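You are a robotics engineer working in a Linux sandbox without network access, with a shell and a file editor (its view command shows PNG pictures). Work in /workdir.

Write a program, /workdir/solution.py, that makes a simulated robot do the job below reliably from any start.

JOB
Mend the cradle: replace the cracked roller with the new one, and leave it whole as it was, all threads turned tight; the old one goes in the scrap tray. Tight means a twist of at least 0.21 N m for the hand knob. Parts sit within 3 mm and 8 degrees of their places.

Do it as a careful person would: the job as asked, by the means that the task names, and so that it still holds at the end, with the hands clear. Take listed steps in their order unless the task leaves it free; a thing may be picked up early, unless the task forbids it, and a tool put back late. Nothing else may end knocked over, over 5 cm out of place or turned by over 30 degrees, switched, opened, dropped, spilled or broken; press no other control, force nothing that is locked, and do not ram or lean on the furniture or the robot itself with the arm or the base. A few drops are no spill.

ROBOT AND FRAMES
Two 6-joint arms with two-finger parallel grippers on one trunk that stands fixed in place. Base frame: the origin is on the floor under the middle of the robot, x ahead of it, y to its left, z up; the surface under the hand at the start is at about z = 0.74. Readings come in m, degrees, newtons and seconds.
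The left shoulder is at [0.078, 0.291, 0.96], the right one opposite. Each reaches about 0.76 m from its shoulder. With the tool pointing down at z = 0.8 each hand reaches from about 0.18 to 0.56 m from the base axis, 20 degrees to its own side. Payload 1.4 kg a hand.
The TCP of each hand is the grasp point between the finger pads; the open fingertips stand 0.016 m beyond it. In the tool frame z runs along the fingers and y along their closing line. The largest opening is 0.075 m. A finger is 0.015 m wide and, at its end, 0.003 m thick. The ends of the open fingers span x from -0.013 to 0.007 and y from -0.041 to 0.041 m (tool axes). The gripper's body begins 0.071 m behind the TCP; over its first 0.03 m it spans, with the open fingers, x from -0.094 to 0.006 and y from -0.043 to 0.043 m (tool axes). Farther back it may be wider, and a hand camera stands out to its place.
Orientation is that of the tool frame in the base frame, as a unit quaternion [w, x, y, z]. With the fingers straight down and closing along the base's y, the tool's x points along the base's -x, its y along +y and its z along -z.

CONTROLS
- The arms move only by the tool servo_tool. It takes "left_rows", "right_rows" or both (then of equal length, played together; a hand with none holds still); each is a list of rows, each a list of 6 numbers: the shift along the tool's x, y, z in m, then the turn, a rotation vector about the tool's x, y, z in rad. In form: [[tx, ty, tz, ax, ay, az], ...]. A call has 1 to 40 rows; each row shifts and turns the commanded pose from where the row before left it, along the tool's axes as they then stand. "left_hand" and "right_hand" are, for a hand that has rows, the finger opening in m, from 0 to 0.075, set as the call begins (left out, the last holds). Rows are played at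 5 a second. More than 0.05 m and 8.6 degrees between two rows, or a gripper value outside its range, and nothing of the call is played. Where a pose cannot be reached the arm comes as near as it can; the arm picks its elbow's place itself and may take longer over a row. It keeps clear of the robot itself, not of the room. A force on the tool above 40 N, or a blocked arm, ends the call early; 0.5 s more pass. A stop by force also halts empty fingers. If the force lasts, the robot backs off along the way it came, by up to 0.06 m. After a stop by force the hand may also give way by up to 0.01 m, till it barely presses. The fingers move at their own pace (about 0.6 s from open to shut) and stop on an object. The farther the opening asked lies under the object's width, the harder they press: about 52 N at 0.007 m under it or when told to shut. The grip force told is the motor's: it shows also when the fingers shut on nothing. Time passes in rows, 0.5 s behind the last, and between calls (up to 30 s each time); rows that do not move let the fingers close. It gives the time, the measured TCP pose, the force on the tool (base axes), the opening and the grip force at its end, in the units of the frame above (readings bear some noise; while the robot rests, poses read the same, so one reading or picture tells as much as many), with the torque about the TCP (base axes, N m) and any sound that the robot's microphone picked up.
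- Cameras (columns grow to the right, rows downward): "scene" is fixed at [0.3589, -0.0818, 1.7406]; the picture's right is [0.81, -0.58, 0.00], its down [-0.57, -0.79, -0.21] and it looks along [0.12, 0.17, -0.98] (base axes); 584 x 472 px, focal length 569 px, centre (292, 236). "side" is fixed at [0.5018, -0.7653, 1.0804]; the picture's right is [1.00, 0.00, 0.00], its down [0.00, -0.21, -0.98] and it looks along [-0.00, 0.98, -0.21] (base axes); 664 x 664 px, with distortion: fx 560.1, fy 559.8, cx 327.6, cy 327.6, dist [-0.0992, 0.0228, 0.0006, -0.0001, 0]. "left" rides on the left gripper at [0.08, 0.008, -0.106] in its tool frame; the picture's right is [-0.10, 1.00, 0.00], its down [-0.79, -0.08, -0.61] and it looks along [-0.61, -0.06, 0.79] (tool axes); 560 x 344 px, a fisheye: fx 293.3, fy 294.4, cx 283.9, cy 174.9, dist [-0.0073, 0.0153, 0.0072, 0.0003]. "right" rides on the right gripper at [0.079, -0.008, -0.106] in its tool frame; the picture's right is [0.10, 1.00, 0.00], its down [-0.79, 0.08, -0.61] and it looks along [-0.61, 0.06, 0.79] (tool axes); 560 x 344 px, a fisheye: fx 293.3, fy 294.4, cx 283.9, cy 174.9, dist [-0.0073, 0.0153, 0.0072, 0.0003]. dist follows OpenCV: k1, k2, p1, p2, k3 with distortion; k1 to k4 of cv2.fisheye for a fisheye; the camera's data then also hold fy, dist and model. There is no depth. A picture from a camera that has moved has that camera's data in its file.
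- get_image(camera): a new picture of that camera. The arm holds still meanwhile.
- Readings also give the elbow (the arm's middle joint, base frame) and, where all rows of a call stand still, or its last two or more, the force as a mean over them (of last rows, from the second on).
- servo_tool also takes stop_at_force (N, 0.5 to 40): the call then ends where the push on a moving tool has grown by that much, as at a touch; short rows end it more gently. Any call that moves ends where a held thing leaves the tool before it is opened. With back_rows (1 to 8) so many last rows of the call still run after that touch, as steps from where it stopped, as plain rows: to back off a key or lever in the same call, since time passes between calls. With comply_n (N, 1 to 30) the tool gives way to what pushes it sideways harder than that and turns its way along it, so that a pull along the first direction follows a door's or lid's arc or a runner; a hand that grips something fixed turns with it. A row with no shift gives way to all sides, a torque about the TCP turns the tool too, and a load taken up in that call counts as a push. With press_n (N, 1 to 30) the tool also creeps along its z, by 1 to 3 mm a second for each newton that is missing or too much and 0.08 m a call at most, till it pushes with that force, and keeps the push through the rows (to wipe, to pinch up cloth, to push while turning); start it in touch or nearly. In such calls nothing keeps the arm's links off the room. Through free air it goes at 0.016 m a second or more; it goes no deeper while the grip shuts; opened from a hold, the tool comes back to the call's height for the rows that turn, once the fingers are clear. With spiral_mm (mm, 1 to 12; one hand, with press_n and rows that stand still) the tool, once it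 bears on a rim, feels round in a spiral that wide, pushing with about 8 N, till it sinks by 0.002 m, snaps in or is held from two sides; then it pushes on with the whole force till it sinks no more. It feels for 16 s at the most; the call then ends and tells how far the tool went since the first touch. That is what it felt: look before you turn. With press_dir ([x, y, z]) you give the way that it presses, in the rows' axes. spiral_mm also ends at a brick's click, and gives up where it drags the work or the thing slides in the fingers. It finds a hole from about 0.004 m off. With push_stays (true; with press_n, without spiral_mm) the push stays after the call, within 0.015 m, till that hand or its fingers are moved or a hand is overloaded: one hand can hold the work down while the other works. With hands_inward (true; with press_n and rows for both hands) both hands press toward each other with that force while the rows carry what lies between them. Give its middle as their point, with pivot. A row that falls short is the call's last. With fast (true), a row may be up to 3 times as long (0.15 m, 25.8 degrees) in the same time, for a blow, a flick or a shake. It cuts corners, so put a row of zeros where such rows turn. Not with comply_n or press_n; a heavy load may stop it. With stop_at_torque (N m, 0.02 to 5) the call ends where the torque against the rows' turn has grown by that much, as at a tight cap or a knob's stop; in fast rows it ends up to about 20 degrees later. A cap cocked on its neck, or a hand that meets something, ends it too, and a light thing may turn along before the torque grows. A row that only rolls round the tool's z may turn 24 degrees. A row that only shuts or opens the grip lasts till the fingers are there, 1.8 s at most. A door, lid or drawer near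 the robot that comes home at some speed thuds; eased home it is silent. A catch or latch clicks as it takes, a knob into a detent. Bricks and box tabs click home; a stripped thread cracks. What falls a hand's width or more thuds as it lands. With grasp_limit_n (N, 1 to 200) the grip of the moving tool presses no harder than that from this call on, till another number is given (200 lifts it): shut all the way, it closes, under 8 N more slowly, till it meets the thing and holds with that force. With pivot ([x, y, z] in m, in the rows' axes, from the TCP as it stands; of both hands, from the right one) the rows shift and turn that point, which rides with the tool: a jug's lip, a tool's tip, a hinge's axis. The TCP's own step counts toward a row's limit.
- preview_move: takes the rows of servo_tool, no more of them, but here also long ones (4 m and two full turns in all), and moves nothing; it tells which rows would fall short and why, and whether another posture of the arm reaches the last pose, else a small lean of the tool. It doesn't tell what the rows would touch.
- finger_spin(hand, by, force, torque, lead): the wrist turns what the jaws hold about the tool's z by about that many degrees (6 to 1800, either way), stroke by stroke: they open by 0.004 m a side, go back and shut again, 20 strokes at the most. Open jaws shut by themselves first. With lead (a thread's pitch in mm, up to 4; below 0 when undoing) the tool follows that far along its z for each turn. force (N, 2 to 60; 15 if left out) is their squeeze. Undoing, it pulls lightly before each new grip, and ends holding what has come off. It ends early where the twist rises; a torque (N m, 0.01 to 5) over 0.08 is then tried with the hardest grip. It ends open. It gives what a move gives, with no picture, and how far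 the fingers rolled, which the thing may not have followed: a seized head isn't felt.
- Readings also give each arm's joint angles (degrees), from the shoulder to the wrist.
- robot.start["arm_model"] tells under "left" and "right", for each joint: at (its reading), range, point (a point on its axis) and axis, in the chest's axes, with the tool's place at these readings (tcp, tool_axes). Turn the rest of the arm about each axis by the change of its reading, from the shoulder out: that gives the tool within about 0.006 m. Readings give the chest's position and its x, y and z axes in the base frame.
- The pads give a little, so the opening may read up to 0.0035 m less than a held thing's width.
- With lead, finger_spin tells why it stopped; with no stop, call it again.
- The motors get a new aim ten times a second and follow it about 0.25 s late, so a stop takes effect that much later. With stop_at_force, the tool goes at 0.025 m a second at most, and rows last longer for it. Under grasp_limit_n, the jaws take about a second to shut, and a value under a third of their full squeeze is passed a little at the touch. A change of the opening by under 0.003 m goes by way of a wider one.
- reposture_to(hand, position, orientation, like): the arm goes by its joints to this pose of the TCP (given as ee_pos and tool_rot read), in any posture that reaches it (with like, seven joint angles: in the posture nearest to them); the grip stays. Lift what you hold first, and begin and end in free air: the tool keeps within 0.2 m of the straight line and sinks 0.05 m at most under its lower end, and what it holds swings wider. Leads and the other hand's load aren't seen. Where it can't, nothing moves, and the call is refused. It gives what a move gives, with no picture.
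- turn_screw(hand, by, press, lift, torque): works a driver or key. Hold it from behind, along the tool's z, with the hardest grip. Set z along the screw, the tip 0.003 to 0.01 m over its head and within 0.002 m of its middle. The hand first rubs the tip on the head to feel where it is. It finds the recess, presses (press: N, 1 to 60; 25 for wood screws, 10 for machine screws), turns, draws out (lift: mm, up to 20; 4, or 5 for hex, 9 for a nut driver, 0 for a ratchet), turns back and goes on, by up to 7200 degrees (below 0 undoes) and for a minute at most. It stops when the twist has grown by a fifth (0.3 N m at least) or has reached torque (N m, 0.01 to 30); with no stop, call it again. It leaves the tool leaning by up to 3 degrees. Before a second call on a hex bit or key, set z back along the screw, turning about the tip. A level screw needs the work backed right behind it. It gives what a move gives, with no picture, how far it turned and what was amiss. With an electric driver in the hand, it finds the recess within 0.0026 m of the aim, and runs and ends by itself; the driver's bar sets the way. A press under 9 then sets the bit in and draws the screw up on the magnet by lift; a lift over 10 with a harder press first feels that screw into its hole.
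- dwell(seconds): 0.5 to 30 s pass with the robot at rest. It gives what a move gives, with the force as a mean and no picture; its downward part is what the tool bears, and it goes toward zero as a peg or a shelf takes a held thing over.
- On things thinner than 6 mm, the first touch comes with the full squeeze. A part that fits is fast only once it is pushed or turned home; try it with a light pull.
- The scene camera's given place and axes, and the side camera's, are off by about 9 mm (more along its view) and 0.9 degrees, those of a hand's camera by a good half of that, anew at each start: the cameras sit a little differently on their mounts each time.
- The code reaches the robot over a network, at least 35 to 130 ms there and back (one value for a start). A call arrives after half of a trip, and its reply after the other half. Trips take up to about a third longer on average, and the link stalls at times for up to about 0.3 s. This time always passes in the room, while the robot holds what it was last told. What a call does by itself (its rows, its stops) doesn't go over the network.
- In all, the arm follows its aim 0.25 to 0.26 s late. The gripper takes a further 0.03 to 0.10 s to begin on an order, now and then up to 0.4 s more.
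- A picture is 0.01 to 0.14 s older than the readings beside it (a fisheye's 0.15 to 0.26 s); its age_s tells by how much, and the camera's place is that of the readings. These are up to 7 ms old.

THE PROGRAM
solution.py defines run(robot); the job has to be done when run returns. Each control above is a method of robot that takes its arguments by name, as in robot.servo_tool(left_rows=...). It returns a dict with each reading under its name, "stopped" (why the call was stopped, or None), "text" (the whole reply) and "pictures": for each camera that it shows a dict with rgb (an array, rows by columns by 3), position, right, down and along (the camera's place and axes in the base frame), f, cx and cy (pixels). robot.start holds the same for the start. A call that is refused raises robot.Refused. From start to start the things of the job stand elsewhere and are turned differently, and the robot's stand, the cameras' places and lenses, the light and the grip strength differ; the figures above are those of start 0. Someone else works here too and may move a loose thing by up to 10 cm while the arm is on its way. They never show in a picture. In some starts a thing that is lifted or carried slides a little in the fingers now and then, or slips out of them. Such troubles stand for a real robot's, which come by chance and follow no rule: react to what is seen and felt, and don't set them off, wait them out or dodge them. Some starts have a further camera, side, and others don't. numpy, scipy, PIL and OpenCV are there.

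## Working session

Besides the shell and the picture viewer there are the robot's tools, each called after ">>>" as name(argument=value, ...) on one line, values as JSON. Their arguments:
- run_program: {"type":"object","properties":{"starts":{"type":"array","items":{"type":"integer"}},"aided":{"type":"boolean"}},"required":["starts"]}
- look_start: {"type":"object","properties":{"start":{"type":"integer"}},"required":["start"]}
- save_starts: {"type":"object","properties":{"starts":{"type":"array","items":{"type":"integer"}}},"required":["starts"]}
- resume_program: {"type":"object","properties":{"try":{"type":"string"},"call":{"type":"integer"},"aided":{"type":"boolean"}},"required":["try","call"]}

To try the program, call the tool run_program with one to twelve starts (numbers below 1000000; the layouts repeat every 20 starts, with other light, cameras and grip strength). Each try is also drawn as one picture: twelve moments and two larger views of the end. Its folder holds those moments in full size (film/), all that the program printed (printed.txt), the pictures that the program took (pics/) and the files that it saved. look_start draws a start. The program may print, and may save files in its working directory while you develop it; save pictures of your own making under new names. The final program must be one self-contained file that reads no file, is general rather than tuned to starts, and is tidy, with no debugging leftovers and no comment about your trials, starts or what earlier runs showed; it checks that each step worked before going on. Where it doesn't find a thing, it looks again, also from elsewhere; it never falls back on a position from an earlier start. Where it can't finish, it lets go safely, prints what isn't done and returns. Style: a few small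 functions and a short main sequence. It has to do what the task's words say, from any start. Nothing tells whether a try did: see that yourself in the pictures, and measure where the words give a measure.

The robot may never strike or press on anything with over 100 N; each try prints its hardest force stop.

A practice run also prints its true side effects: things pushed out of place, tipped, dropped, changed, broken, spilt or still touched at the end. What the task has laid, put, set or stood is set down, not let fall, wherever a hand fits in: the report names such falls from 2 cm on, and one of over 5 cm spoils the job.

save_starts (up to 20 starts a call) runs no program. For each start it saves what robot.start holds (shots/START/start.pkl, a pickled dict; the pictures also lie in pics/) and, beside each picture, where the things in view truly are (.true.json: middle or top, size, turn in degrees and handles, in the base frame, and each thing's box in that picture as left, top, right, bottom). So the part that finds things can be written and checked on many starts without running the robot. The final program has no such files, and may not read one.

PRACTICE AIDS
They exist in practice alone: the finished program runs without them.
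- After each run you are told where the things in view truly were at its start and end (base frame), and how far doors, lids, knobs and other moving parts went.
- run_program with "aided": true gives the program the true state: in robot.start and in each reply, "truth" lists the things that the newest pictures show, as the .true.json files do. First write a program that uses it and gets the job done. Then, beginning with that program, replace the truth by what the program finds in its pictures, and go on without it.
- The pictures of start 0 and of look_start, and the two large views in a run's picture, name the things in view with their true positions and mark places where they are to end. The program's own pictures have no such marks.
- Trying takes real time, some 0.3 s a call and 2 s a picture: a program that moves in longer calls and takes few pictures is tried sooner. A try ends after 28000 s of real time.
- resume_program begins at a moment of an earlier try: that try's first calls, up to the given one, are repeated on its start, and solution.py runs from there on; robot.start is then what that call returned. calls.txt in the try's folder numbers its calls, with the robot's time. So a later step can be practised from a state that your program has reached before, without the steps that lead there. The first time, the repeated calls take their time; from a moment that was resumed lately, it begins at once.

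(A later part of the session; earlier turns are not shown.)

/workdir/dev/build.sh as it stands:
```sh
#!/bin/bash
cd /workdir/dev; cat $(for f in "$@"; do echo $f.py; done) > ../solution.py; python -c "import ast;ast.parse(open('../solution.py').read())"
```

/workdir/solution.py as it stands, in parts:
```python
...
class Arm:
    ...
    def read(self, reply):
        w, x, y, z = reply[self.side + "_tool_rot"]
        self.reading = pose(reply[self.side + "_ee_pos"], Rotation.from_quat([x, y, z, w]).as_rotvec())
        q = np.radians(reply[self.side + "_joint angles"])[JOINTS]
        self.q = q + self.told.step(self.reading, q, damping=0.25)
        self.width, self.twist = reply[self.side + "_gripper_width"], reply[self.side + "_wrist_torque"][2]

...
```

>>> run_program(starts=[1,3,8,9,11,12,13,17,2,7], aided=true)

```text
start 1: the program ran to its end; ended at 0 s after 0 calls; force stops 0; side effects: none; picture: runs/018_start1/film.png
truly, at the start (base frame, m): roller cradle middle [0.479, 0.114, 0.775], turned -22.0 degrees; roller middle [0.427, 0.134, 0.782], turned -22.0 degrees; roller middle [0.586, -0.117, 0.764], turned -137.0 degrees; roller middle [0.53, 0.093, 0.782], turned -22.0 degrees; keeper frame middle [0.479, 0.114, 0.807], turned -22.0 degrees; hand knob middle [0.384, 0.152, 0.806], turned -22.0 degrees; hand knob middle [0.573, 0.076, 0.806], turned -22.0 degrees; cracked roller middle [0.479, 0.114, 0.782], turned -22.0 degrees; turn scrap top [0.264, 0.291, 0.744], turned -84.0 degrees; scrap tray middle [0.264, 0.291, 0.757], turned -84.0 degrees; roller leaflet middle [0.681, 0.311, 0.873], turned -36.0 degrees
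truly, at the end (base frame, m): roller cradle middle [0.479, 0.114, 0.775], turned -22.0 degrees; roller middle [0.427, 0.134, 0.782], turned -22.0 degrees; roller middle [0.586, -0.117, 0.764], turned -137.0 degrees; roller middle [0.53, 0.093, 0.782], turned -22.0 degrees; keeper frame middle [0.479, 0.114, 0.807], turned -22.0 degrees; hand knob middle [0.384, 0.152, 0.806], turned -22.0 degrees; hand knob middle [0.573, 0.076, 0.806], turned -22.0 degrees; cracked roller middle [0.479, 0.114, 0.782], turned -22.0 degrees; turn scrap top [0.264, 0.291, 0.744], turned -84.0 degrees; scrap tray middle [0.264, 0.291, 0.757], turned -84.0 degrees; roller leaflet middle [0.681, 0.311, 0.873], turned -36.0 degrees
NameError: name 'attempt' is not defined

start 3: the program ran to its end; ended at 0 s after 0 calls; force stops 0; side effects: none; picture: runs/018_start3/film.png
truly, at the start (base frame, m): roller cradle middle [0.498, 0.052, 0.775], turned -7.0 degrees; roller middle [0.442, 0.059, 0.782], turned -7.0 degrees; roller middle [0.755, -0.112, 0.767], turned 85.0 degrees; roller middle [0.553, 0.045, 0.782], turned -7.0 degrees; keeper frame middle [0.498, 0.052, 0.807], turned -7.0 degrees; hand knob middle [0.396, 0.065, 0.806], turned -7.0 degrees; hand knob middle [0.599, 0.039, 0.806], turned -7.0 degrees; cracked roller middle [0.498, 0.052, 0.782], turned -7.0 degrees; turn scrap top [0.23, 0.396, 0.744], turned -67.0 degrees; scrap tray middle [0.23, 0.396, 0.757], turned -67.0 degrees; spares tray middle [0.677, -0.129, 0.746], turned -30.0 degrees
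truly, at the end (base frame, m): roller cradle middle [0.498, 0.052, 0.775], turned -7.0 degrees; roller middle [0.442, 0.059, 0.782], turned -7.0 degrees; roller middle [0.755, -0.112, 0.767], turned 85.0 degrees; roller middle [0.553, 0.045, 0.782], turned -7.0 degrees; keeper frame middle [0.498, 0.052, 0.807], turned -7.0 degrees; hand knob middle [0.396, 0.065, 0.806], turned -7.0 degrees; hand knob middle [0.599, 0.039, 0.806], turned -7.0 degrees; cracked roller middle [0.498, 0.052, 0.782], turned -7.0 degrees; turn scrap top [0.23, 0.396, 0.744], turned -67.0 degrees; scrap tray middle [0.23, 0.396, 0.757], turned -67.0 degrees; spares tray middle [0.677, -0.129, 0.746], turned -30.0 degrees
NameError: name 'attempt' is not defined

start 8: the program ran to its end; ended at 0 s after 0 calls; force stops 0; side effects: none; picture: runs/018_start8/film.png
truly, at the start (base frame, m): roller cradle middle [0.479, 0.087, 0.775], turned -34.0 degrees; roller middle [0.433, 0.118, 0.782], turned -34.0 degrees; roller middle [0.644, -0.086, 0.764], turned 77.0 degrees; roller middle [0.526, 0.055, 0.782], turned -34.0 degrees; keeper frame middle [0.479, 0.087, 0.807], turned -34.0 degrees; hand knob middle [0.395, 0.144, 0.806], turned -34.0 degrees; hand knob middle [0.564, 0.03, 0.806], turned -34.0 degrees; cracked roller middle [0.479, 0.087, 0.782], turned -34.0 degrees; turn scrap top [0.26, 0.225, 0.744], turned -39.0 degrees; scrap tray middle [0.26, 0.225, 0.757], turned -39.0 degrees; roller leaflet middle [0.732, 0.175, 0.873], turned -50.0 degrees
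truly, at the end (base frame, m): roller cradle middle [0.479, 0.087, 0.775], turned -34.0 degrees; roller middle [0.433, 0.118, 0.782], turned -34.0 degrees; roller middle [0.644, -0.086, 0.764], turned 77.0 degrees; roller middle [0.526, 0.055, 0.782], turned -34.0 degrees; keeper frame middle [0.479, 0.087, 0.807], turned -34.0 degrees; hand knob middle [0.395, 0.144, 0.806], turned -34.0 degrees; hand knob middle [0.564, 0.03, 0.806], turned -34.0 degrees; cracked roller middle [0.479, 0.087, 0.782], turned -34.0 degrees; turn scrap top [0.26, 0.225, 0.744], turned -39.0 degrees; scrap tray middle [0.26, 0.225, 0.757], turned -39.0 degrees; roller leaflet middle [0.732, 0.175, 0.873], turned -50.0 degrees
NameError: name 'attempt' is not defined

start 9: the program ran to its end; ended at 0 s after 0 calls; force stops 0; side effects: none; picture: runs/018_start9/film.png
truly, at the start (base frame, m): roller cradle middle [0.504, 0.057, 0.775], turned -24.0 degrees; roller middle [0.453, 0.08, 0.782], turned -24.0 degrees; roller middle [0.746, -0.235, 0.767], turned -168.0 degrees; roller middle [0.556, 0.035, 0.782], turned -24.0 degrees; keeper frame middle [0.504, 0.057, 0.807], turned -24.0 degrees; hand knob middle [0.411, 0.098, 0.806], turned -24.0 degrees; hand knob middle [0.598, 0.016, 0.806], turned -24.0 degrees; cracked roller middle [0.504, 0.057, 0.782], turned -24.0 degrees; turn scrap top [0.269, 0.165, 0.744], turned -51.0 degrees; scrap tray middle [0.269, 0.165, 0.757], turned -51.0 degrees
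truly, at the end (base frame, m): roller cradle middle [0.504, 0.057, 0.775], turned -24.0 degrees; roller middle [0.453, 0.08, 0.782], turned -24.0 degrees; roller middle [0.746, -0.235, 0.767], turned -168.0 degrees; roller middle [0.556, 0.035, 0.782], turned -24.0 degrees; keeper frame middle [0.504, 0.057, 0.807], turned -24.0 degrees; hand knob middle [0.411, 0.098, 0.806], turned -24.0 degrees; hand knob middle [0.598, 0.016, 0.806], turned -24.0 degrees; cracked roller middle [0.504, 0.057, 0.782], turned -24.0 degrees; turn scrap top [0.269, 0.165, 0.744], turned -51.0 degrees; scrap tray middle [0.269, 0.165, 0.757], turned -51.0 degrees
NameError: name 'attempt' is not defined

start 11: the program ran to its end; ended at 0 s after 0 calls; force stops 0; side effects: none; picture: runs/018_start11/film.png
truly, at the start (base frame, m): roller cradle middle [0.505, 0.021, 0.775], turned -11.0 degrees; roller middle [0.45, 0.032, 0.782], turned -11.0 degrees; roller middle [0.6, -0.257, 0.767], turned 83.0 degrees; roller middle [0.56, 0.011, 0.782], turned -11.0 degrees; keeper frame middle [0.505, 0.021, 0.807], turned -11.0 degrees; hand knob middle [0.405, 0.04, 0.806], turned -11.0 degrees; hand knob middle [0.605, 0.002, 0.806], turned -11.0 degrees; cracked roller middle [0.505, 0.021, 0.782], turned -11.0 degrees; turn scrap top [0.275, 0.192, 0.744], turned -23.0 degrees; scrap tray middle [0.275, 0.192, 0.757], turned -23.0 degrees; roller leaflet middle [0.638, 0.278, 0.873], turned -44.0 degrees
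truly, at the end (base frame, m): roller cradle middle [0.505, 0.021, 0.775], turned -11.0 degrees; roller middle [0.45, 0.032, 0.782], turned -11.0 degrees; roller middle [0.6, -0.257, 0.767], turned 83.0 degrees; roller middle [0.56, 0.011, 0.782], turned -11.0 degrees; keeper frame middle [0.505, 0.021, 0.807], turned -11.0 degrees; hand knob middle [0.405, 0.04, 0.806], turned -11.0 degrees; hand knob middle [0.605, 0.002, 0.806], turned -11.0 degrees; cracked roller middle [0.505, 0.021, 0.782], turned -11.0 degrees; turn scrap top [0.275, 0.192, 0.744], turned -23.0 degrees; scrap tray middle [0.275, 0.192, 0.757], turned -23.0 degrees; roller leaflet middle [0.638, 0.278, 0.873], turned -44.0 degrees
NameError: name 'attempt' is not defined

start 12: the program ran to its end; ended at 0 s after 0 calls; force stops 0; side effects: none; picture: runs/018_start12/film.png
truly, at the start (base frame, m): roller cradle middle [0.493, 0.039, 0.775], turned -9.0 degrees; roller middle [0.438, 0.048, 0.782], turned -9.0 degrees; roller middle [0.785, -0.209, 0.767], turned -130.0 degrees; roller middle [0.549, 0.031, 0.782], turned -9.0 degrees; keeper frame middle [0.493, 0.039, 0.807], turned -9.0 degrees; hand knob middle [0.392, 0.055, 0.806], turned -9.0 degrees; hand knob middle [0.594, 0.024, 0.806], turned -9.0 degrees; cracked roller middle [0.493, 0.039, 0.782], turned -9.0 degrees; turn scrap top [0.258, 0.178, 0.744], turned -55.0 degrees; scrap tray middle [0.258, 0.178, 0.757], turned -55.0 degrees
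truly, at the end (base frame, m): roller cradle middle [0.493, 0.039, 0.775], turned -9.0 degrees; roller middle [0.438, 0.048, 0.782], turned -9.0 degrees; roller middle [0.785, -0.209, 0.767], turned -130.0 degrees; roller middle [0.549, 0.031, 0.782], turned -9.0 degrees; keeper frame middle [0.493, 0.039, 0.807], turned -9.0 degrees; hand knob middle [0.392, 0.055, 0.806], turned -9.0 degrees; hand knob middle [0.594, 0.024, 0.806], turned -9.0 degrees; cracked roller middle [0.493, 0.039, 0.782], turned -9.0 degrees; turn scrap top [0.258, 0.178, 0.744], turned -55.0 degrees; scrap tray middle [0.258, 0.178, 0.757], turned -55.0 degrees
NameError: name 'attempt' is not defined

start 13: the program ran to its end; ended at 0 s after 0 calls; force stops 0; side effects: none; picture: runs/018_start13/film.png
truly, at the start (base frame, m): roller cradle middle [0.511, 0.034, 0.775], turned -38.0 degrees; roller middle [0.467, 0.069, 0.782], turned -38.0 degrees; roller middle [0.657, -0.123, 0.764], turned 1.0 degrees; roller middle [0.555, 0.0, 0.782], turned -38.0 degrees; keeper frame middle [0.511, 0.034, 0.807], turned -38.0 degrees; hand knob middle [0.431, 0.098, 0.806], turned -38.0 degrees; hand knob middle [0.591, -0.029, 0.806], turned -38.0 degrees; cracked roller middle [0.511, 0.034, 0.782], turned -38.0 degrees; turn scrap top [0.3, 0.205, 0.744], turned -31.0 degrees; scrap tray middle [0.3, 0.205, 0.757], turned -31.0 degrees
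truly, at the end (base frame, m): roller cradle middle [0.511, 0.034, 0.775], turned -38.0 degrees; roller middle [0.467, 0.069, 0.782], turned -38.0 degrees; roller middle [0.657, -0.123, 0.764], turned 1.0 degrees; roller middle [0.555, 0.0, 0.782], turned -38.0 degrees; keeper frame middle [0.511, 0.034, 0.807], turned -38.0 degrees; hand knob middle [0.431, 0.098, 0.806], turned -38.0 degrees; hand knob middle [0.591, -0.029, 0.806], turned -38.0 degrees; cracked roller middle [0.511, 0.034, 0.782], turned -38.0 degrees; turn scrap top [0.3, 0.205, 0.744], turned -31.0 degrees; scrap tray middle [0.3, 0.205, 0.757], turned -31.0 degrees
NameError: name 'attempt' is not defined

start 17: the program ran to its end; ended at 0 s after 0 calls; force stops 0; side effects: none; picture: runs/018_start17/film.png
truly, at the start (base frame, m): roller cradle middle [0.491, -0.075, 0.775], turned -39.0 degrees; roller middle [0.448, -0.039, 0.782], turned -39.0 degrees; roller middle [0.611, -0.22, 0.764], turned -51.0 degrees; roller middle [0.534, -0.111, 0.782], turned -39.0 degrees; keeper frame middle [0.491, -0.075, 0.807], turned -39.0 degrees; hand knob middle [0.412, -0.01, 0.806], turned -39.0 degrees; hand knob middle [0.57, -0.14, 0.806], turned -39.0 degrees; cracked roller middle [0.491, -0.075, 0.782], turned -39.0 degrees; turn scrap top [0.193, 0.196, 0.744], turned -74.0 degrees; scrap tray middle [0.193, 0.196, 0.757], turned -74.0 degrees; spares tray middle [0.693, -0.252, 0.746], turned -57.0 degrees
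truly, at the end (base frame, m): roller cradle middle [0.491, -0.075, 0.775], turned -39.0 degrees; roller middle [0.448, -0.039, 0.782], turned -39.0 degrees; roller middle [0.611, -0.22, 0.764], turned -51.0 degrees; roller middle [0.534, -0.111, 0.782], turned -39.0 degrees; keeper frame middle [0.491, -0.075, 0.807], turned -39.0 degrees; hand knob middle [0.412, -0.01, 0.806], turned -39.0 degrees; hand knob middle [0.57, -0.14, 0.806], turned -39.0 degrees; cracked roller middle [0.491, -0.075, 0.782], turned -39.0 degrees; turn scrap top [0.193, 0.196, 0.744], turned -74.0 degrees; scrap tray middle [0.193, 0.196, 0.757], turned -74.0 degrees; spares tray middle [0.693, -0.252, 0.746], turned -57.0 degrees
NameError: name 'attempt' is not defined

start 2: the program ran to its end; ended at 0 s after 0 calls; force stops 0; side effects: none; picture: runs/018_start2/film.png
truly, at the start (base frame, m): roller cradle middle [0.443, -0.042, 0.775], turned -1.0 degrees; roller middle [0.387, -0.041, 0.782], turned -1.0 degrees; roller middle [0.742, -0.207, 0.767], turned -145.0 degrees; roller middle [0.499, -0.043, 0.782], turned -1.0 degrees; keeper frame middle [0.443, -0.042, 0.807], turned -1.0 degrees; hand knob middle [0.341, -0.04, 0.806], turned -1.0 degrees; hand knob middle [0.545, -0.044, 0.806], turned -1.0 degrees; cracked roller middle [0.443, -0.042, 0.782], turned -1.0 degrees; turn scrap top [0.301, 0.195, 0.744], turned -51.0 degrees; scrap tray middle [0.301, 0.195, 0.757], turned -51.0 degrees; roller leaflet middle [0.674, 0.199, 0.873], turned -34.0 degrees
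truly, at the end (base frame, m): roller cradle middle [0.443, -0.042, 0.775], turned -1.0 degrees; roller middle [0.387, -0.041, 0.782], turned -1.0 degrees; roller middle [0.742, -0.207, 0.767], turned -145.0 degrees; roller middle [0.499, -0.043, 0.782], turned -1.0 degrees; keeper frame middle [0.443, -0.042, 0.807], turned -1.0 degrees; hand knob middle [0.341, -0.04, 0.806], turned -1.0 degrees; hand knob middle [0.545, -0.044, 0.806], turned -1.0 degrees; cracked roller middle [0.443, -0.042, 0.782], turned -1.0 degrees; turn scrap top [0.301, 0.195, 0.744], turned -51.0 degrees; scrap tray middle [0.301, 0.195, 0.757], turned -51.0 degrees; roller leaflet middle [0.674, 0.199, 0.873], turned -34.0 degrees
NameError: name 'attempt' is not defined

start 7: the program ran to its end; ended at 0 s after 0 calls; force stops 0; side effects: none; picture: runs/018_start7/film.png
truly, at the start (base frame, m): roller cradle middle [0.467, -0.368, 0.775], turned -81.0 degrees; roller middle [0.458, -0.312, 0.782], turned -81.0 degrees; roller middle [0.5, -0.654, 0.764], turned -80.0 degrees; roller middle [0.475, -0.423, 0.782], turned -81.0 degrees; keeper frame middle [0.467, -0.368, 0.807], turned -81.0 degrees; hand knob middle [0.451, -0.267, 0.806], turned -81.0 degrees; hand knob middle [0.482, -0.468, 0.806], turned -81.0 degrees; cracked roller middle [0.467, -0.368, 0.782], turned -81.0 degrees; turn scrap top [0.46, 0.079, 0.744], turned -108.0 degrees; scrap tray middle [0.46, 0.079, 0.757], turned -108.0 degrees; spares tray middle [0.44, -0.565, 0.746], turned -90.0 degrees
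truly, at the end (base frame, m): roller cradle middle [0.467, -0.368, 0.775], turned -81.0 degrees; roller middle [0.458, -0.312, 0.782], turned -81.0 degrees; roller middle [0.5, -0.654, 0.764], turned -80.0 degrees; roller middle [0.475, -0.423, 0.782], turned -81.0 degrees; keeper frame middle [0.467, -0.368, 0.807], turned -81.0 degrees; hand knob middle [0.451, -0.267, 0.806], turned -81.0 degrees; hand knob middle [0.482, -0.468, 0.806], turned -81.0 degrees; cracked roller middle [0.467, -0.368, 0.782], turned -81.0 degrees; turn scrap top [0.46, 0.079, 0.744], turned -108.0 degrees; scrap tray middle [0.46, 0.079, 0.757], turned -108.0 degrees; spares tray middle [0.44, -0.565, 0.746], turned -90.0 degrees
NameError: name 'attempt' is not defined
```

```bash
cd /workdir/dev; cat > lint.py <<'E'
import symtable,builtins,sys
src=open('/workdir/solution.py').read(); top=symtable.symtable(src,'s','exec')
have={s.get_name() for s in top.get_symbols() if s.is_assigned() or s.is_imported() or s.is_namespace()}|set(dir(builtins))|({'say','REC'} if 'global say' in src else set())
used=set()
def walk(t):
    for s in t.get_symbols():
        if s.is_global() and s.is_referenced():
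            used.add(s.get_name())
            if s.get_name() not in have: print('undefined',s.get_name(),'in',t.get_name())
    for c in t.get_children(): walk(c)
walk(top)
if len(sys.argv)>1: print('unused',sorted(n for n in have-used-set(dir(builtins))))
E
echo 'python lint.py' >> build.sh; ./build.sh head geo chain arm shapes fitting things top eye bench plans moves knobs job ex13 rec; rm -rf ../runs/018_*
```

```text
(no output)
```

>>> run_program(starts=[1,3,8,9,12,13,17,2], aided=true)

```text
start 1: the program ran to its end; ended at 505 s after 245 calls; force stops 0; side effects: turn knob1 is still touched; picture: runs/019_start1/film.png
truly, at the start (base frame, m): roller cradle middle [0.479, 0.114, 0.775], turned -22.0 degrees; roller middle [0.427, 0.134, 0.782], turned -22.0 degrees; roller middle [0.586, -0.117, 0.764], turned -137.0 degrees; roller middle [0.53, 0.093, 0.782], turned -22.0 degrees; keeper frame middle [0.479, 0.114, 0.807], turned -22.0 degrees; hand knob middle [0.384, 0.152, 0.806], turned -22.0 degrees; hand knob middle [0.573, 0.076, 0.806], turned -22.0 degrees; cracked roller middle [0.479, 0.114, 0.782], turned -22.0 degrees; turn scrap top [0.264, 0.291, 0.744], turned -84.0 degrees; scrap tray middle [0.264, 0.291, 0.757], turned -84.0 degrees; roller leaflet middle [0.681, 0.311, 0.873], turned -36.0 degrees
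truly, at the end (base frame, m): roller cradle middle [0.479, 0.114, 0.775], turned -22.0 degrees; roller middle [0.426, 0.135, 0.782], turned -22.0 degrees; roller middle [0.586, -0.117, 0.764], turned -137.0 degrees; roller middle [0.53, 0.093, 0.782], turned -22.0 degrees; keeper frame middle [0.479, 0.114, 0.807], turned -22.0 degrees; hand knob middle [0.384, 0.152, 0.806], turned -22.0 degrees; hand knob middle [0.573, 0.076, 0.813], turned -87.0 degrees; cracked roller middle [0.478, 0.114, 0.782], turned -22.0 degrees; turn scrap top [0.264, 0.291, 0.744], turned -84.0 degrees; roller leaflet middle [0.681, 0.311, 0.873], turned -36.0 degrees; spares tray middle [0.787, -0.218, 0.746], turned -71.0 degrees; scrap tray middle [0.264, 0.291, 0.757], turned -84.0 degrees
<run_path>.Trouble: something is in the way of the left hand

start 3: the program ran to its end; ended at 1660 s after 892 calls; force stops 0; side effects: turn knob1 is still touched; picture: runs/019_start3/film.png
truly, at the start (base frame, m): roller cradle middle [0.498, 0.052, 0.775], turned -7.0 degrees; roller middle [0.442, 0.059, 0.782], turned -7.0 degrees; roller middle [0.755, -0.112, 0.767], turned 85.0 degrees; roller middle [0.553, 0.045, 0.782], turned -7.0 degrees; keeper frame middle [0.498, 0.052, 0.807], turned -7.0 degrees; hand knob middle [0.396, 0.065, 0.806], turned -7.0 degrees; hand knob middle [0.599, 0.039, 0.806], turned -7.0 degrees; cracked roller middle [0.498, 0.052, 0.782], turned -7.0 degrees; turn scrap top [0.23, 0.396, 0.744], turned -67.0 degrees; scrap tray middle [0.23, 0.396, 0.757], turned -67.0 degrees; spares tray middle [0.677, -0.129, 0.746], turned -30.0 degrees
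truly, at the end (base frame, m): roller cradle middle [0.499, 0.052, 0.775], turned -7.0 degrees; roller middle [0.443, 0.059, 0.782], turned -7.0 degrees; roller middle [0.755, -0.112, 0.767], turned 85.0 degrees; roller middle [0.554, 0.044, 0.782], turned -7.0 degrees; keeper frame middle [0.499, 0.052, 0.807], turned -7.0 degrees; hand knob middle [0.398, 0.065, 0.806], turned -7.0 degrees; hand knob middle [0.571, 0.05, 0.802], turned 18.0 degrees; cracked roller middle [0.498, 0.052, 0.782], turned -7.0 degrees; turn scrap top [0.23, 0.396, 0.744], turned -67.0 degrees; spares tray middle [0.677, -0.129, 0.746], turned -30.0 degrees; roller leaflet middle [0.773, 0.293, 0.873], turned -34.0 degrees
<run_path>.Trouble: something is in the way of the left hand

start 8: the program ran to its end; ended at 848 s after 457 calls; force stops 0; side effects: turn knob1 is still touched; picture: runs/019_start8/film.png
truly, at the start (base frame, m): roller cradle middle [0.479, 0.087, 0.775], turned -34.0 degrees; roller middle [0.433, 0.118, 0.782], turned -34.0 degrees; roller middle [0.644, -0.086, 0.764], turned 77.0 degrees; roller middle [0.526, 0.055, 0.782], turned -34.0 degrees; keeper frame middle [0.479, 0.087, 0.807], turned -34.0 degrees; hand knob middle [0.395, 0.144, 0.806], turned -34.0 degrees; hand knob middle [0.564, 0.03, 0.806], turned -34.0 degrees; cracked roller middle [0.479, 0.087, 0.782], turned -34.0 degrees; turn scrap top [0.26, 0.225, 0.744], turned -39.0 degrees; scrap tray middle [0.26, 0.225, 0.757], turned -39.0 degrees; roller leaflet middle [0.732, 0.175, 0.873], turned -50.0 degrees
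truly, at the end (base frame, m): roller cradle middle [0.48, 0.087, 0.775], turned -34.0 degrees; roller middle [0.434, 0.118, 0.782], turned -34.0 degrees; roller middle [0.644, -0.086, 0.764], turned 77.0 degrees; roller middle [0.526, 0.056, 0.782], turned -34.0 degrees; keeper frame middle [0.48, 0.087, 0.807], turned -34.0 degrees; hand knob middle [0.395, 0.143, 0.806], turned -34.0 degrees; hand knob middle [0.565, 0.03, 0.813], turned 9.0 degrees; cracked roller middle [0.48, 0.086, 0.782], turned -34.0 degrees; turn scrap top [0.26, 0.225, 0.744], turned -39.0 degrees; roller leaflet middle [0.732, 0.175, 0.873], turned -50.0 degrees; spares tray middle [0.718, -0.236, 0.746], turned -57.0 degrees; scrap tray middle [0.26, 0.225, 0.757], turned -39.0 degrees
<run_path>.Trouble: something is in the way of the left hand

start 9: the program ran to its end; ended at 752 s after 344 calls; force stops 0; side effects: turn cradle is still touched; picture: runs/019_start9/film.png
truly, at the start (base frame, m): roller cradle middle [0.504, 0.057, 0.775], turned -24.0 degrees; roller middle [0.453, 0.08, 0.782], turned -24.0 degrees; roller middle [0.746, -0.235, 0.767], turned -168.0 degrees; roller middle [0.556, 0.035, 0.782], turned -24.0 degrees; keeper frame middle [0.504, 0.057, 0.807], turned -24.0 degrees; hand knob middle [0.411, 0.098, 0.806], turned -24.0 degrees; hand knob middle [0.598, 0.016, 0.806], turned -24.0 degrees; cracked roller middle [0.504, 0.057, 0.782], turned -24.0 degrees; turn scrap top [0.269, 0.165, 0.744], turned -51.0 degrees; scrap tray middle [0.269, 0.165, 0.757], turned -51.0 degrees
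truly, at the end (base frame, m): roller cradle middle [0.504, 0.057, 0.775], turned -24.0 degrees; roller middle [0.452, 0.08, 0.782], turned -24.0 degrees; roller middle [0.746, -0.235, 0.767], turned -168.0 degrees; roller middle [0.555, 0.035, 0.782], turned -24.0 degrees; keeper frame middle [0.504, 0.057, 0.807], turned -24.0 degrees; hand knob middle [0.411, 0.098, 0.806], turned -23.0 degrees; hand knob middle [0.666, -0.047, 0.748], turned 107.0 degrees; cracked roller middle [0.504, 0.057, 0.782], turned -24.0 degrees; spares tray middle [0.734, -0.166, 0.746], turned -36.0 degrees; roller leaflet middle [0.66, 0.301, 0.873], turned -40.0 degrees; scrap tray middle [0.269, 0.165, 0.757], turned -51.0 degrees
<run_path>.Trouble: the fingers are not on the hand knob

start 12: the program ran to its end; ended at 892 s after 478 calls; force stops 0; side effects: turn knob1 is still touched; picture: runs/019_start12/film.png
truly, at the start (base frame, m): roller cradle middle [0.493, 0.039, 0.775], turned -9.0 degrees; roller middle [0.438, 0.048, 0.782], turned -9.0 degrees; roller middle [0.785, -0.209, 0.767], turned -130.0 degrees; roller middle [0.549, 0.031, 0.782], turned -9.0 degrees; keeper frame middle [0.493, 0.039, 0.807], turned -9.0 degrees; hand knob middle [0.392, 0.055, 0.806], turned -9.0 degrees; hand knob middle [0.594, 0.024, 0.806], turned -9.0 degrees; cracked roller middle [0.493, 0.039, 0.782], turned -9.0 degrees; turn scrap top [0.258, 0.178, 0.744], turned -55.0 degrees; scrap tray middle [0.258, 0.178, 0.757], turned -55.0 degrees
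truly, at the end (base frame, m): roller cradle middle [0.493, 0.039, 0.775], turned -9.0 degrees; roller middle [0.437, 0.048, 0.782], turned -9.0 degrees; roller middle [0.785, -0.209, 0.767], turned -130.0 degrees; roller middle [0.548, 0.031, 0.782], turned -9.0 degrees; keeper frame middle [0.493, 0.039, 0.807], turned -9.0 degrees; hand knob middle [0.393, 0.055, 0.806], turned -9.0 degrees; hand knob middle [0.594, 0.024, 0.813], turned -1.0 degrees; cracked roller middle [0.493, 0.039, 0.782], turned -9.0 degrees; turn scrap top [0.258, 0.178, 0.744], turned -55.0 degrees; roller leaflet middle [0.793, 0.169, 0.873], turned -27.0 degrees; spares tray middle [0.832, -0.243, 0.746], turned -50.0 degrees; scrap tray middle [0.258, 0.178, 0.757], turned -55.0 degrees
<run_path>.Trouble: something is in the way of the left hand

start 13: the program ran to its end; ended at 621 s after 301 calls; force stops 1, the hardest at 46 N; side effects: turn knob1 is still touched; turn knob1 does not stay where it was left; picture: runs/019_start13/film.png
truly, at the start (base frame, m): roller cradle middle [0.511, 0.034, 0.775], turned -38.0 degrees; roller middle [0.467, 0.069, 0.782], turned -38.0 degrees; roller middle [0.657, -0.123, 0.764], turned 1.0 degrees; roller middle [0.555, 0.0, 0.782], turned -38.0 degrees; keeper frame middle [0.511, 0.034, 0.807], turned -38.0 degrees; hand knob middle [0.431, 0.098, 0.806], turned -38.0 degrees; hand knob middle [0.591, -0.029, 0.806], turned -38.0 degrees; cracked roller middle [0.511, 0.034, 0.782], turned -38.0 degrees; turn scrap top [0.3, 0.205, 0.744], turned -31.0 degrees; scrap tray middle [0.3, 0.205, 0.757], turned -31.0 degrees
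truly, at the end (base frame, m): roller cradle middle [0.511, 0.035, 0.775], turned -38.0 degrees; roller middle [0.466, 0.07, 0.782], turned -38.0 degrees; roller middle [0.657, -0.123, 0.764], turned 1.0 degrees; roller middle [0.555, 0.001, 0.782], turned -38.0 degrees; keeper frame middle [0.511, 0.035, 0.807], turned -38.0 degrees; hand knob middle [0.431, 0.098, 0.806], turned -38.0 degrees; hand knob middle [0.579, -0.036, 0.825], turned 17.0 degrees; cracked roller middle [0.51, 0.035, 0.782], turned -38.0 degrees; turn scrap top [0.3, 0.205, 0.744], turned -31.0 degrees; roller leaflet middle [0.805, 0.126, 0.873], turned -60.0 degrees; spares tray middle [0.789, -0.27, 0.746], turned -29.0 degrees; scrap tray middle [0.3, 0.205, 0.757], turned -31.0 degrees
<run_path>.Trouble: the cradle is not where it was

start 17: the program ran to its end; ended at 1062 s after 721 calls; force stops 0; side effects: none; picture: runs/019_start17/film.png
truly, at the start (base frame, m): roller cradle middle [0.491, -0.075, 0.775], turned -39.0 degrees; roller middle [0.448, -0.039, 0.782], turned -39.0 degrees; roller middle [0.611, -0.22, 0.764], turned -51.0 degrees; roller middle [0.534, -0.111, 0.782], turned -39.0 degrees; keeper frame middle [0.491, -0.075, 0.807], turned -39.0 degrees; hand knob middle [0.412, -0.01, 0.806], turned -39.0 degrees; hand knob middle [0.57, -0.14, 0.806], turned -39.0 degrees; cracked roller middle [0.491, -0.075, 0.782], turned -39.0 degrees; turn scrap top [0.193, 0.196, 0.744], turned -74.0 degrees; scrap tray middle [0.193, 0.196, 0.757], turned -74.0 degrees; spares tray middle [0.693, -0.252, 0.746], turned -57.0 degrees
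truly, at the end (base frame, m): roller cradle middle [0.491, -0.075, 0.775], turned -39.0 degrees; roller middle [0.448, -0.039, 0.782], turned -39.0 degrees; roller middle [0.611, -0.22, 0.764], turned -51.0 degrees; roller middle [0.534, -0.11, 0.782], turned -39.0 degrees; keeper frame middle [0.491, -0.075, 0.807], turned -39.0 degrees; hand knob middle [0.413, -0.01, 0.806], turned -39.0 degrees; hand knob middle [0.501, -0.26, 0.748], turned -114.0 degrees; cracked roller middle [0.491, -0.075, 0.782], turned -39.0 degrees; turn scrap top [0.193, 0.196, 0.744], turned -74.0 degrees; spares tray middle [0.693, -0.252, 0.746], turned -57.0 degrees; scrap tray middle [0.193, 0.196, 0.757], turned -74.0 degrees

start 2: the program ran to its end; ended at 512 s after 258 calls; force stops 0; side effects: turn knob1 is still touched; picture: runs/019_start2/film.png
truly, at the start (base frame, m): roller cradle middle [0.443, -0.042, 0.775], turned -1.0 degrees; roller middle [0.387, -0.041, 0.782], turned -1.0 degrees; roller middle [0.742, -0.207, 0.767], turned -145.0 degrees; roller middle [0.499, -0.043, 0.782], turned -1.0 degrees; keeper frame middle [0.443, -0.042, 0.807], turned -1.0 degrees; hand knob middle [0.341, -0.04, 0.806], turned -1.0 degrees; hand knob middle [0.545, -0.044, 0.806], turned -1.0 degrees; cracked roller middle [0.443, -0.042, 0.782], turned -1.0 degrees; turn scrap top [0.301, 0.195, 0.744], turned -51.0 degrees; scrap tray middle [0.301, 0.195, 0.757], turned -51.0 degrees; roller leaflet middle [0.674, 0.199, 0.873], turned -34.0 degrees
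truly, at the end (base frame, m): roller cradle middle [0.453, -0.116, 0.775], turned -23.0 degrees; roller middle [0.402, -0.094, 0.782], turned -23.0 degrees; roller middle [0.742, -0.207, 0.767], turned -145.0 degrees; roller middle [0.505, -0.139, 0.782], turned -23.0 degrees; keeper frame middle [0.453, -0.116, 0.807], turned -23.0 degrees; hand knob middle [0.359, -0.076, 0.806], turned -23.0 degrees; hand knob middle [0.547, -0.156, 0.814], turned 52.0 degrees; cracked roller middle [0.453, -0.116, 0.782], turned -23.0 degrees; turn scrap top [0.301, 0.195, 0.744], turned -51.0 degrees; spares tray middle [0.711, -0.287, 0.746], turned -60.0 degrees; roller leaflet middle [0.674, 0.199, 0.873], turned -34.0 degrees; scrap tray middle [0.301, 0.195, 0.757], turned -51.0 degrees
h>.Trouble: the right arm stopped in row 8 (right hand): the arm was blocked; the commanded pose is now the measured one
```

```bash
cd /workdir/runs; for s in 1 3 8 9 12 13 17 2; do echo == $s; grep -E " R |TROUBLE|STOP|short " 019_start$s/notes.txt | tr -s ' ' | sed -e 's/ [0-9]*s\]//' -e 's/tilt \([0-9]*\) off-az/T\1 az/' | cut -c1-125 | head -$([ $s = 3 -o $s = 17 ] && echo 30 || echo 16); done
```

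```text
== 1
[188 R 0 0 T35 az -0 above est [-1.9 0.2 18.9] perp 9.8 true [-3.3 0.9 19. ] tilt 1
[197 R 0 0 settle IN est [ 1. -0.2 7.7] perp 1.1 true [-0.6 -0. 7. ] tilt 0
[208 R 1 1 T35 az -0 above est [-3.7 -0.7 17.7] perp 7.9 true [-5.2 -0.1 18. ] tilt 1
[213 R 1 1 settle out est [-1.2 -0.1 13.1] perp 4.9 true [-2. 0.4 13. ] tilt 1
[218 R 1 1 second IN est [ 1. -0.2 7.6] perp 1.0 true [-0.6 -0. 7. ] tilt 0
[231 R 2 2 T35 az -0 above est [-1.5 0.4 17.2] perp 8.3 true [-3.3 0.9 18. ] tilt 2
[240 R 2 2 settle IN est [ 1.3 -0.2 7.4] perp 1.0 true [0.3 0.4 7. ] tilt 0
== 3
[311 R 0 0 T35 az 0 above est [ 0.4 -0.3 18.7] perp 10.6 true [-5.1 -1.9 21. ] tilt 3
[317 R 0 0 settle out est [ 2.8 -0.2 11.3] perp 5.1 true [-1.9 -1.5 13. ] tilt 3
[324 R 0 0 second IN est [1.8 0.3 7.2] perp 1.0 true [-0. -0.6 7. ] tilt 0
[336 R 1 1 T35 az 0 above est [-3.3 -0.1 19.2] perp 9.2 true [-5.5 -1. 20. ] tilt 2
[342 R 1 1 settle out est [-2.1 -0.1 12.4] perp 3.8 true [-4.1 -1.5 13. ] tilt 2
[350 R 1 1 second IN est [6.2 0.1 5.3] perp 1.4 true [-0. -0.6 7. ] tilt 0
[365 R 2 2 T35 az 0 above est [ 0.5 -0.6 19. ] perp 10.6 true [-5.1 -1.9 21. ] tilt 4
[370 R 2 2 settle out est [ 0.6 -1.4 11.1] perp 4.1 true [-3.6 -2.3 13. ] tilt 4
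[371 STOP stopped in row 3 (left hand): it sank and bears again, or is held from two sides; the commanded pose is now the mea
[374 R 2 2 second out est [2.1 0.3 8.9] perp 2.7 true [ 0.5 -1.5 9. ] tilt 0
[390 R 3 3 T35 az 0 above est [ 0.1 -0.1 16.4] perp 8.2 true [-2.3 -0.6 17. ] tilt 3
[398 R 3 3 settle IN est [2.4 0.3 6.7] perp 1.1 true [-0. -0.6 7. ] tilt 0
[443 R 0 1 T35 az -0 above est [-3.9 -0.7 17.5] perp 7.9 true [-2.7 -1.9 17. ] tilt 1
[450 R 0 1 settle IN est [ 3.9 -0.1 6.4] perp 1.1 true [-0. -0.6 7. ] tilt 0
[459 R 1 2 T35 az -0 above est [-0.3 0. 18.5] perp 10.1 true [-3.2 -1.1 20. ] tilt 3
[467 R 1 2 settle IN est [3.4 0.2 6.6] perp 1.2 true [-0. -0.6 7. ] tilt 0
[476 R 2 3 T35 az -0 above est [-0. 0.5 17.1] perp 8.8 true [-2.7 0.3 18. ] tilt 3
[484 R 2 3 settle IN est [ 7.3 -0.1 4.7] perp 1.6 true [-0. -0.6 7. ] tilt 0
[499 R 3 0 T35 az -0 above est [-1.8 1.4 25.9] perp 14.9 true [-9.4 0.4 28. ] tilt 4
[507 R 3 0 settle out est [-0.6 0.3 10.7] perp 2.8 true [-5.4 -1. 13. ] tilt 3
[516 R 3 0 second IN est [1.6 0.2 7.1] perp 1.0 true [-0. -0.6 7. ] tilt 0
[557 R 0 2 T35 az -0 above est [-0.1 -0.7 17.9] perp 9.5 true [-5.5 -1. 21. ] tilt 6
[563 R 0 2 settle out est [ 0.1 0.2 11.2] perp 3.7 true [-4.5 -0.6 14. ] tilt 5
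[564 STOP stopped in row 3 (left hand): it sank and bears again, or is held from two sides; the commanded pose is now the mea
[567 R 0 2 second IN est [8.7 0. 4.3] perp 1.7 true [-0. -0.6 7. ] tilt 0
[577 R 1 3 T35 az -0 above est [ 0.5 0.5 16.6] perp 8.4 true [-8.1 -0.1 20. ] tilt 5
[583 R 1 3 settle out est [ 1. 0.5 10.6] perp 3.6 true [-4.5 -0.6 13. ] tilt 4
[584 STOP stopped in row 3 (left hand): it sank and bears again, or is held from two sides; the commanded pose is now the mea
[587 R 1 3 second IN est [3.4 0.4 6.9] perp 1.4 true [-0. -0.6 8. ] tilt 0
[598 R 2 0 T35 az -0 above est [-2.5 0.5 16.5] perp 7.3 true [-5. 0.3 18. ] tilt 4
== 8
[218 R 0 0 T35 az -0 above est [-2.2 0.8 19.1] perp 9.9 true [-2.9 1.8 19. ] tilt 1
[225 R 0 0 settle IN est [ 5.6 -0.5 5.6] perp 1.2 true [-0.5 -0.3 7. ] tilt 0
[238 R 1 1 T35 az -0 above est [-3.4 0.6 20.1] perp 9.7 true [-8.3 1.2 22. ] tilt 4
[249 R 1 1 settle out est [-1.5 -0. 11.7] perp 3.4 true [-5.5 0.5 13. ] tilt 3
[257 R 1 1 second IN est [ 1.5 -0.3 7.1] perp 0.9 true [-0.5 -0.3 7. ] tilt 0
[268 R 2 2 T35 az -0 above est [-0.4 0.2 17.2] perp 8.6 true [-2.4 1. 18. ] tilt 2
[275 R 2 2 settle IN est [ 1.6 -0.4 7.1] perp 0.9 true [0.3 0.3 7. ] tilt 0
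[287 R 3 3 T35 az -0 above est [-2.8 0. 14.8] perp 5.1 true [-4.2 0.1 15. ] tilt 3
[292 R 3 3 settle out est [ 0.1 -0.4 12.5] perp 4.8 true [-1.9 0.2 13. ] tilt 2
[296 R 3 3 second IN est [ 1.2 -0.4 7.4] perp 0.9 true [0.3 0.3 7. ] tilt 0
[342 R 0 1 T35 az -0 above est [-4.6 -0.2 16.5] perp 6.6 true [-5.6 0.4 17. ] tilt 2
[350 R 0 1 settle IN est [ 1.8 -0.3 7.2] perp 1.0 true [0.3 0.3 7. ] tilt 0
[362 R 1 2 T35 az -0 above est [ 0.2 0.2 18.4] perp 10.2 true [-2.4 1. 19. ] tilt 3
[369 R 1 2 settle IN est [ 2. -0.4 7. ] perp 1.0 true [0.3 0.3 7. ] tilt 0
[384 R 2 3 T35 az -0 above est [ 1.4 0.3 17.3] perp 9.7 true [ 0.3 0.3 18. ] tilt 2
[391 R 2 3 settle IN est [ 1.5 -0.3 7.2] perp 0.9 true [0.3 0.3 7. ] tilt 0
== 9
[266 TROUBLE the fingers are not on the hand knob
[285 TROUBLE the fingers are not on the hand knob
[305 TROUBLE the fingers are not on the hand knob
[323 TROUBLE the fingers are not on the hand knob
[344 TROUBLE the fingers are not on the hand knob
== 12
[305 R 0 0 T35 az 0 above est [-1.1 -0.6 20.8] perp 12.4 true [ 0.2 0.1 20. ] tilt 1
[311 R 0 0 settle IN est [-0.7 0.3 8.2] perp 0.9 true [0.3 0.1 7. ] tilt 0
[324 R 1 1 T35 az 0 above est [-4.8 0. 18.4] perp 8.6 true [-3.4 0.5 18. ] tilt 1
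[333 R 1 1 settle IN est [-0.4 0.2 8.1] perp 0.9 true [0.3 0.1 7. ] tilt 0
[346 R 2 2 T35 az 0 above est [-0.5 -0.7 17. ] perp 9.0 true [ 0.6 -0.8 16. ] tilt 2
[353 R 2 2 settle out est [ 3.7 -0.2 13.6] perp 7.5 true [ 4.7 0.1 13. ] tilt 1
[354 STOP stopped in row 3 (left hand): it sank and bears again, or is held from two sides; the commanded pose is now the mea
[357 R 2 2 second out est [12.7 -0.3 8.5] perp 6.0 true [12.8 -0.1 8.1] tilt 1
[371 R 3 3 T35 az 0 above est [-0.2 1.2 16.5] perp 8.7 true [ 0.6 1.4 16. ] tilt 1
[377 R 3 3 settle IN est [-0.4 0.1 8.1] perp 0.9 true [-0.6 -0.4 7. ] tilt 0
[424 R 0 1 T35 az -0 above est [-3.8 0.3 16.5] perp 7.1 true [-4.8 0.8 17. ] tilt 1
[434 R 0 1 settle IN est [ 0.5 -0. 7.8] perp 0.9 true [-0.6 -0.4 7. ] tilt 0
[445 R 1 2 T35 az -0 above est [-0.1 0.2 18.7] perp 10.6 true [-1.2 0.5 19. ] tilt 1
[451 R 1 2 settle IN est [ 0.6 -0. 7.8] perp 1.0 true [-0.6 -0.4 7. ] tilt 0
[463 R 2 3 T35 az -0 above est [-0.1 -0.3 16.2] perp 8.2 true [-0.7 -0.4 16. ] tilt 1
[470 R 2 3 settle IN est [ 0.7 -0. 7.6] perp 0.9 true [-0.6 -0.4 7. ] tilt 0
== 13
[261 STOP stopped in row 19 (right hand): the force on the tool passed its limit at 46 N (the readings are from after the sto
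[262 short [ -1.73 10.28 -12.34 -15.87 8.56 7.52]
[262 TROUBLE the right arm stopped in row 19 (right hand): the force on the tool passed its limit at 46 N (the readings are f
== 17
[192 R 0 0 T30 az -0 above est [-1.7 0.6 18.3] perp 8.8 true [-3.3 0.4 19. ] tilt 1
[199 R 0 0 settle IN est [ 1.1 -0.3 6.8] perp 0.5 true [-0.5 -0.6 7. ] tilt 0
[212 R 1 1 T30 az -0 above est [-2.9 -1.4 17.3] perp 7.2 true [-4.9 -1.3 18. ] tilt 2
[218 R 1 1 settle out est [-1.2 -1.3 12.2] perp 3.9 true [-2.6 -0.9 13. ] tilt 1
[224 R 1 1 second IN est [ 0.5 -0.3 7.1] perp 0.5 true [-0.5 -0.6 7. ] tilt 0
[237 R 2 2 T30 az 0 above est [-0.2 -0.7 17.4] perp 8.6 true [-2.1 -2.2 18. ] tilt 1
[246 R 2 2 settle IN est [ 0.6 -0.3 7. ] perp 0.4 true [-0.5 -0.6 7. ] tilt 0
[258 R 3 3 T30 az 0 above est [ 0.1 0.6 18.5] perp 9.6 true [-1.4 -0.2 19. ] tilt 0
[264 R 3 3 settle IN est [ 0.2 -0.3 7.2] perp 0.5 true [-0.5 -0.6 7. ] tilt 0
[314 R 0 1 T30 az 0 above est [-3.9 0.8 18. ] perp 7.6 true [-4.3 0.7 19. ] tilt 1
[322 R 0 1 settle IN est [ 0.5 -0.2 7.1] perp 0.4 true [-0.5 -0.6 7. ] tilt 0
[330 R 1 2 T30 az 0 above est [-0.3 -0.1 18.4] perp 9.6 true [-2.7 -0.9 19. ] tilt 1
[337 R 1 2 settle IN est [ 0.5 -0.1 7. ] perp 0.3 true [-0.5 -0.6 7. ] tilt 0
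[347 R 2 3 T30 az 0 above est [ 0.5 0.5 19.3] perp 10.7 true [-1.2 0.7 20. ] tilt 1
[354 R 2 3 settle IN est [ 0. -0.3 7.3] perp 0.4 true [-0.5 -0.6 7. ] tilt 0
[363 R 3 0 T30 az 0 above est [-2.3 0.2 18.1] perp 8.0 true [-2.4 0.1 19. ] tilt 1
[370 R 3 0 settle IN est [-0.2 -0.3 7.4] perp 0.4 true [-0.5 -0.6 7. ] tilt 0
[411 R 0 2 T30 az 0 above est [-0.2 -0.3 17.7] perp 9.1 true [-2.7 -0.9 19. ] tilt 2
[418 R 0 2 settle IN est [ 0.9 -0.2 6.9] perp 0.4 true [-0.5 -0.6 7. ] tilt 0
[431 R 1 3 T30 az 0 above est [ 1.8 0.3 18.9] perp 11.0 true [ 0.5 -0.9 20. ] tilt 1
[437 R 1 3 settle IN est [ 0.3 -0.3 7.2] perp 0.4 true [-0.5 -0.6 7. ] tilt 0
[445 R 2 0 T30 az 0 above est [-2.3 0.8 17.8] perp 7.8 true [-3.7 -0.6 19. ] tilt 1
[451 R 2 0 settle out est [-2.5 0.1 12.7] perp 3.4 true [-3.3 0.3 13. ] tilt 1
[458 R 2 0 second IN est [ 0.2 -0.4 7.3] perp 0.5 true [-0.5 -0.6 7. ] tilt 0
[470 R 3 1 T30 az 0 above est [-3.6 0.7 18.2] perp 7.3 true [-5.5 0.1 19. ] tilt 1
[475 R 3 1 settle out est [-4. 0.3 12.7] perp 2.5 true [-4.6 -0.3 13. ] tilt 1
[483 R 3 1 second IN est [ 0.1 -0.3 7.3] perp 0.4 true [-0.5 -0.6 7. ] tilt 0
[524 R 0 3 T30 az 0 above est [ 0.5 -0.8 17.4] perp 9.2 true [-0.9 -1.5 18. ] tilt 1
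[531 R 0 3 settle IN est [ 0.3 -0.3 7.1] perp 0.4 true [-0.5 -0.6 7. ] tilt 0
[540 R 1 0 T30 az 0 above est [-1.7 0.1 18.9] perp 9.2 true [-2.7 -0.9 19. ] tilt 1
== 2
[192 R 0 0 T35 az 0 above est [-1.5 -0.6 18.4] perp 9.5 true [-0.7 -1.1 18. ] tilt 1
[199 R 0 0 settle IN est [-0.6 0.3 8. ] perp 0.7 true [-0.1 -0.2 7. ] tilt 0
[210 R 1 1 T35 az -0 above est [-3.8 0. 17.7] perp 7.8 true [-2.5 -0.2 17. ] tilt 1
[218 R 1 1 settle IN est [-0.9 0.3 8.2] perp 0.7 true [-0.1 -0.2 7. ] tilt 0
[227 R 2 2 T35 az 0 above est [ 0.6 0.3 17.6] perp 9.7 true [ 2.1 -0.4 17. ] tilt 1
[234 R 2 2 settle IN est [-0.6 0.3 8.1] perp 0.8 true [-0.1 -0.2 7. ] tilt 0
[243 R 3 3 T35 az 0 above est [-0.3 0.8 18.4] perp 9.9 true [-0.2 -0.2 18. ] tilt 1
[249 R 3 3 settle IN est [-0.1 0.3 7.9] perp 0.8 true [-0.1 -0.2 7. ] tilt 0
[257 STOP stopped in row 8 (right hand): the arm was blocked; the commanded pose is now the measured one
[258 short [ -0.88 11.12 3.93 -18.45 14.22 -2.76]
```

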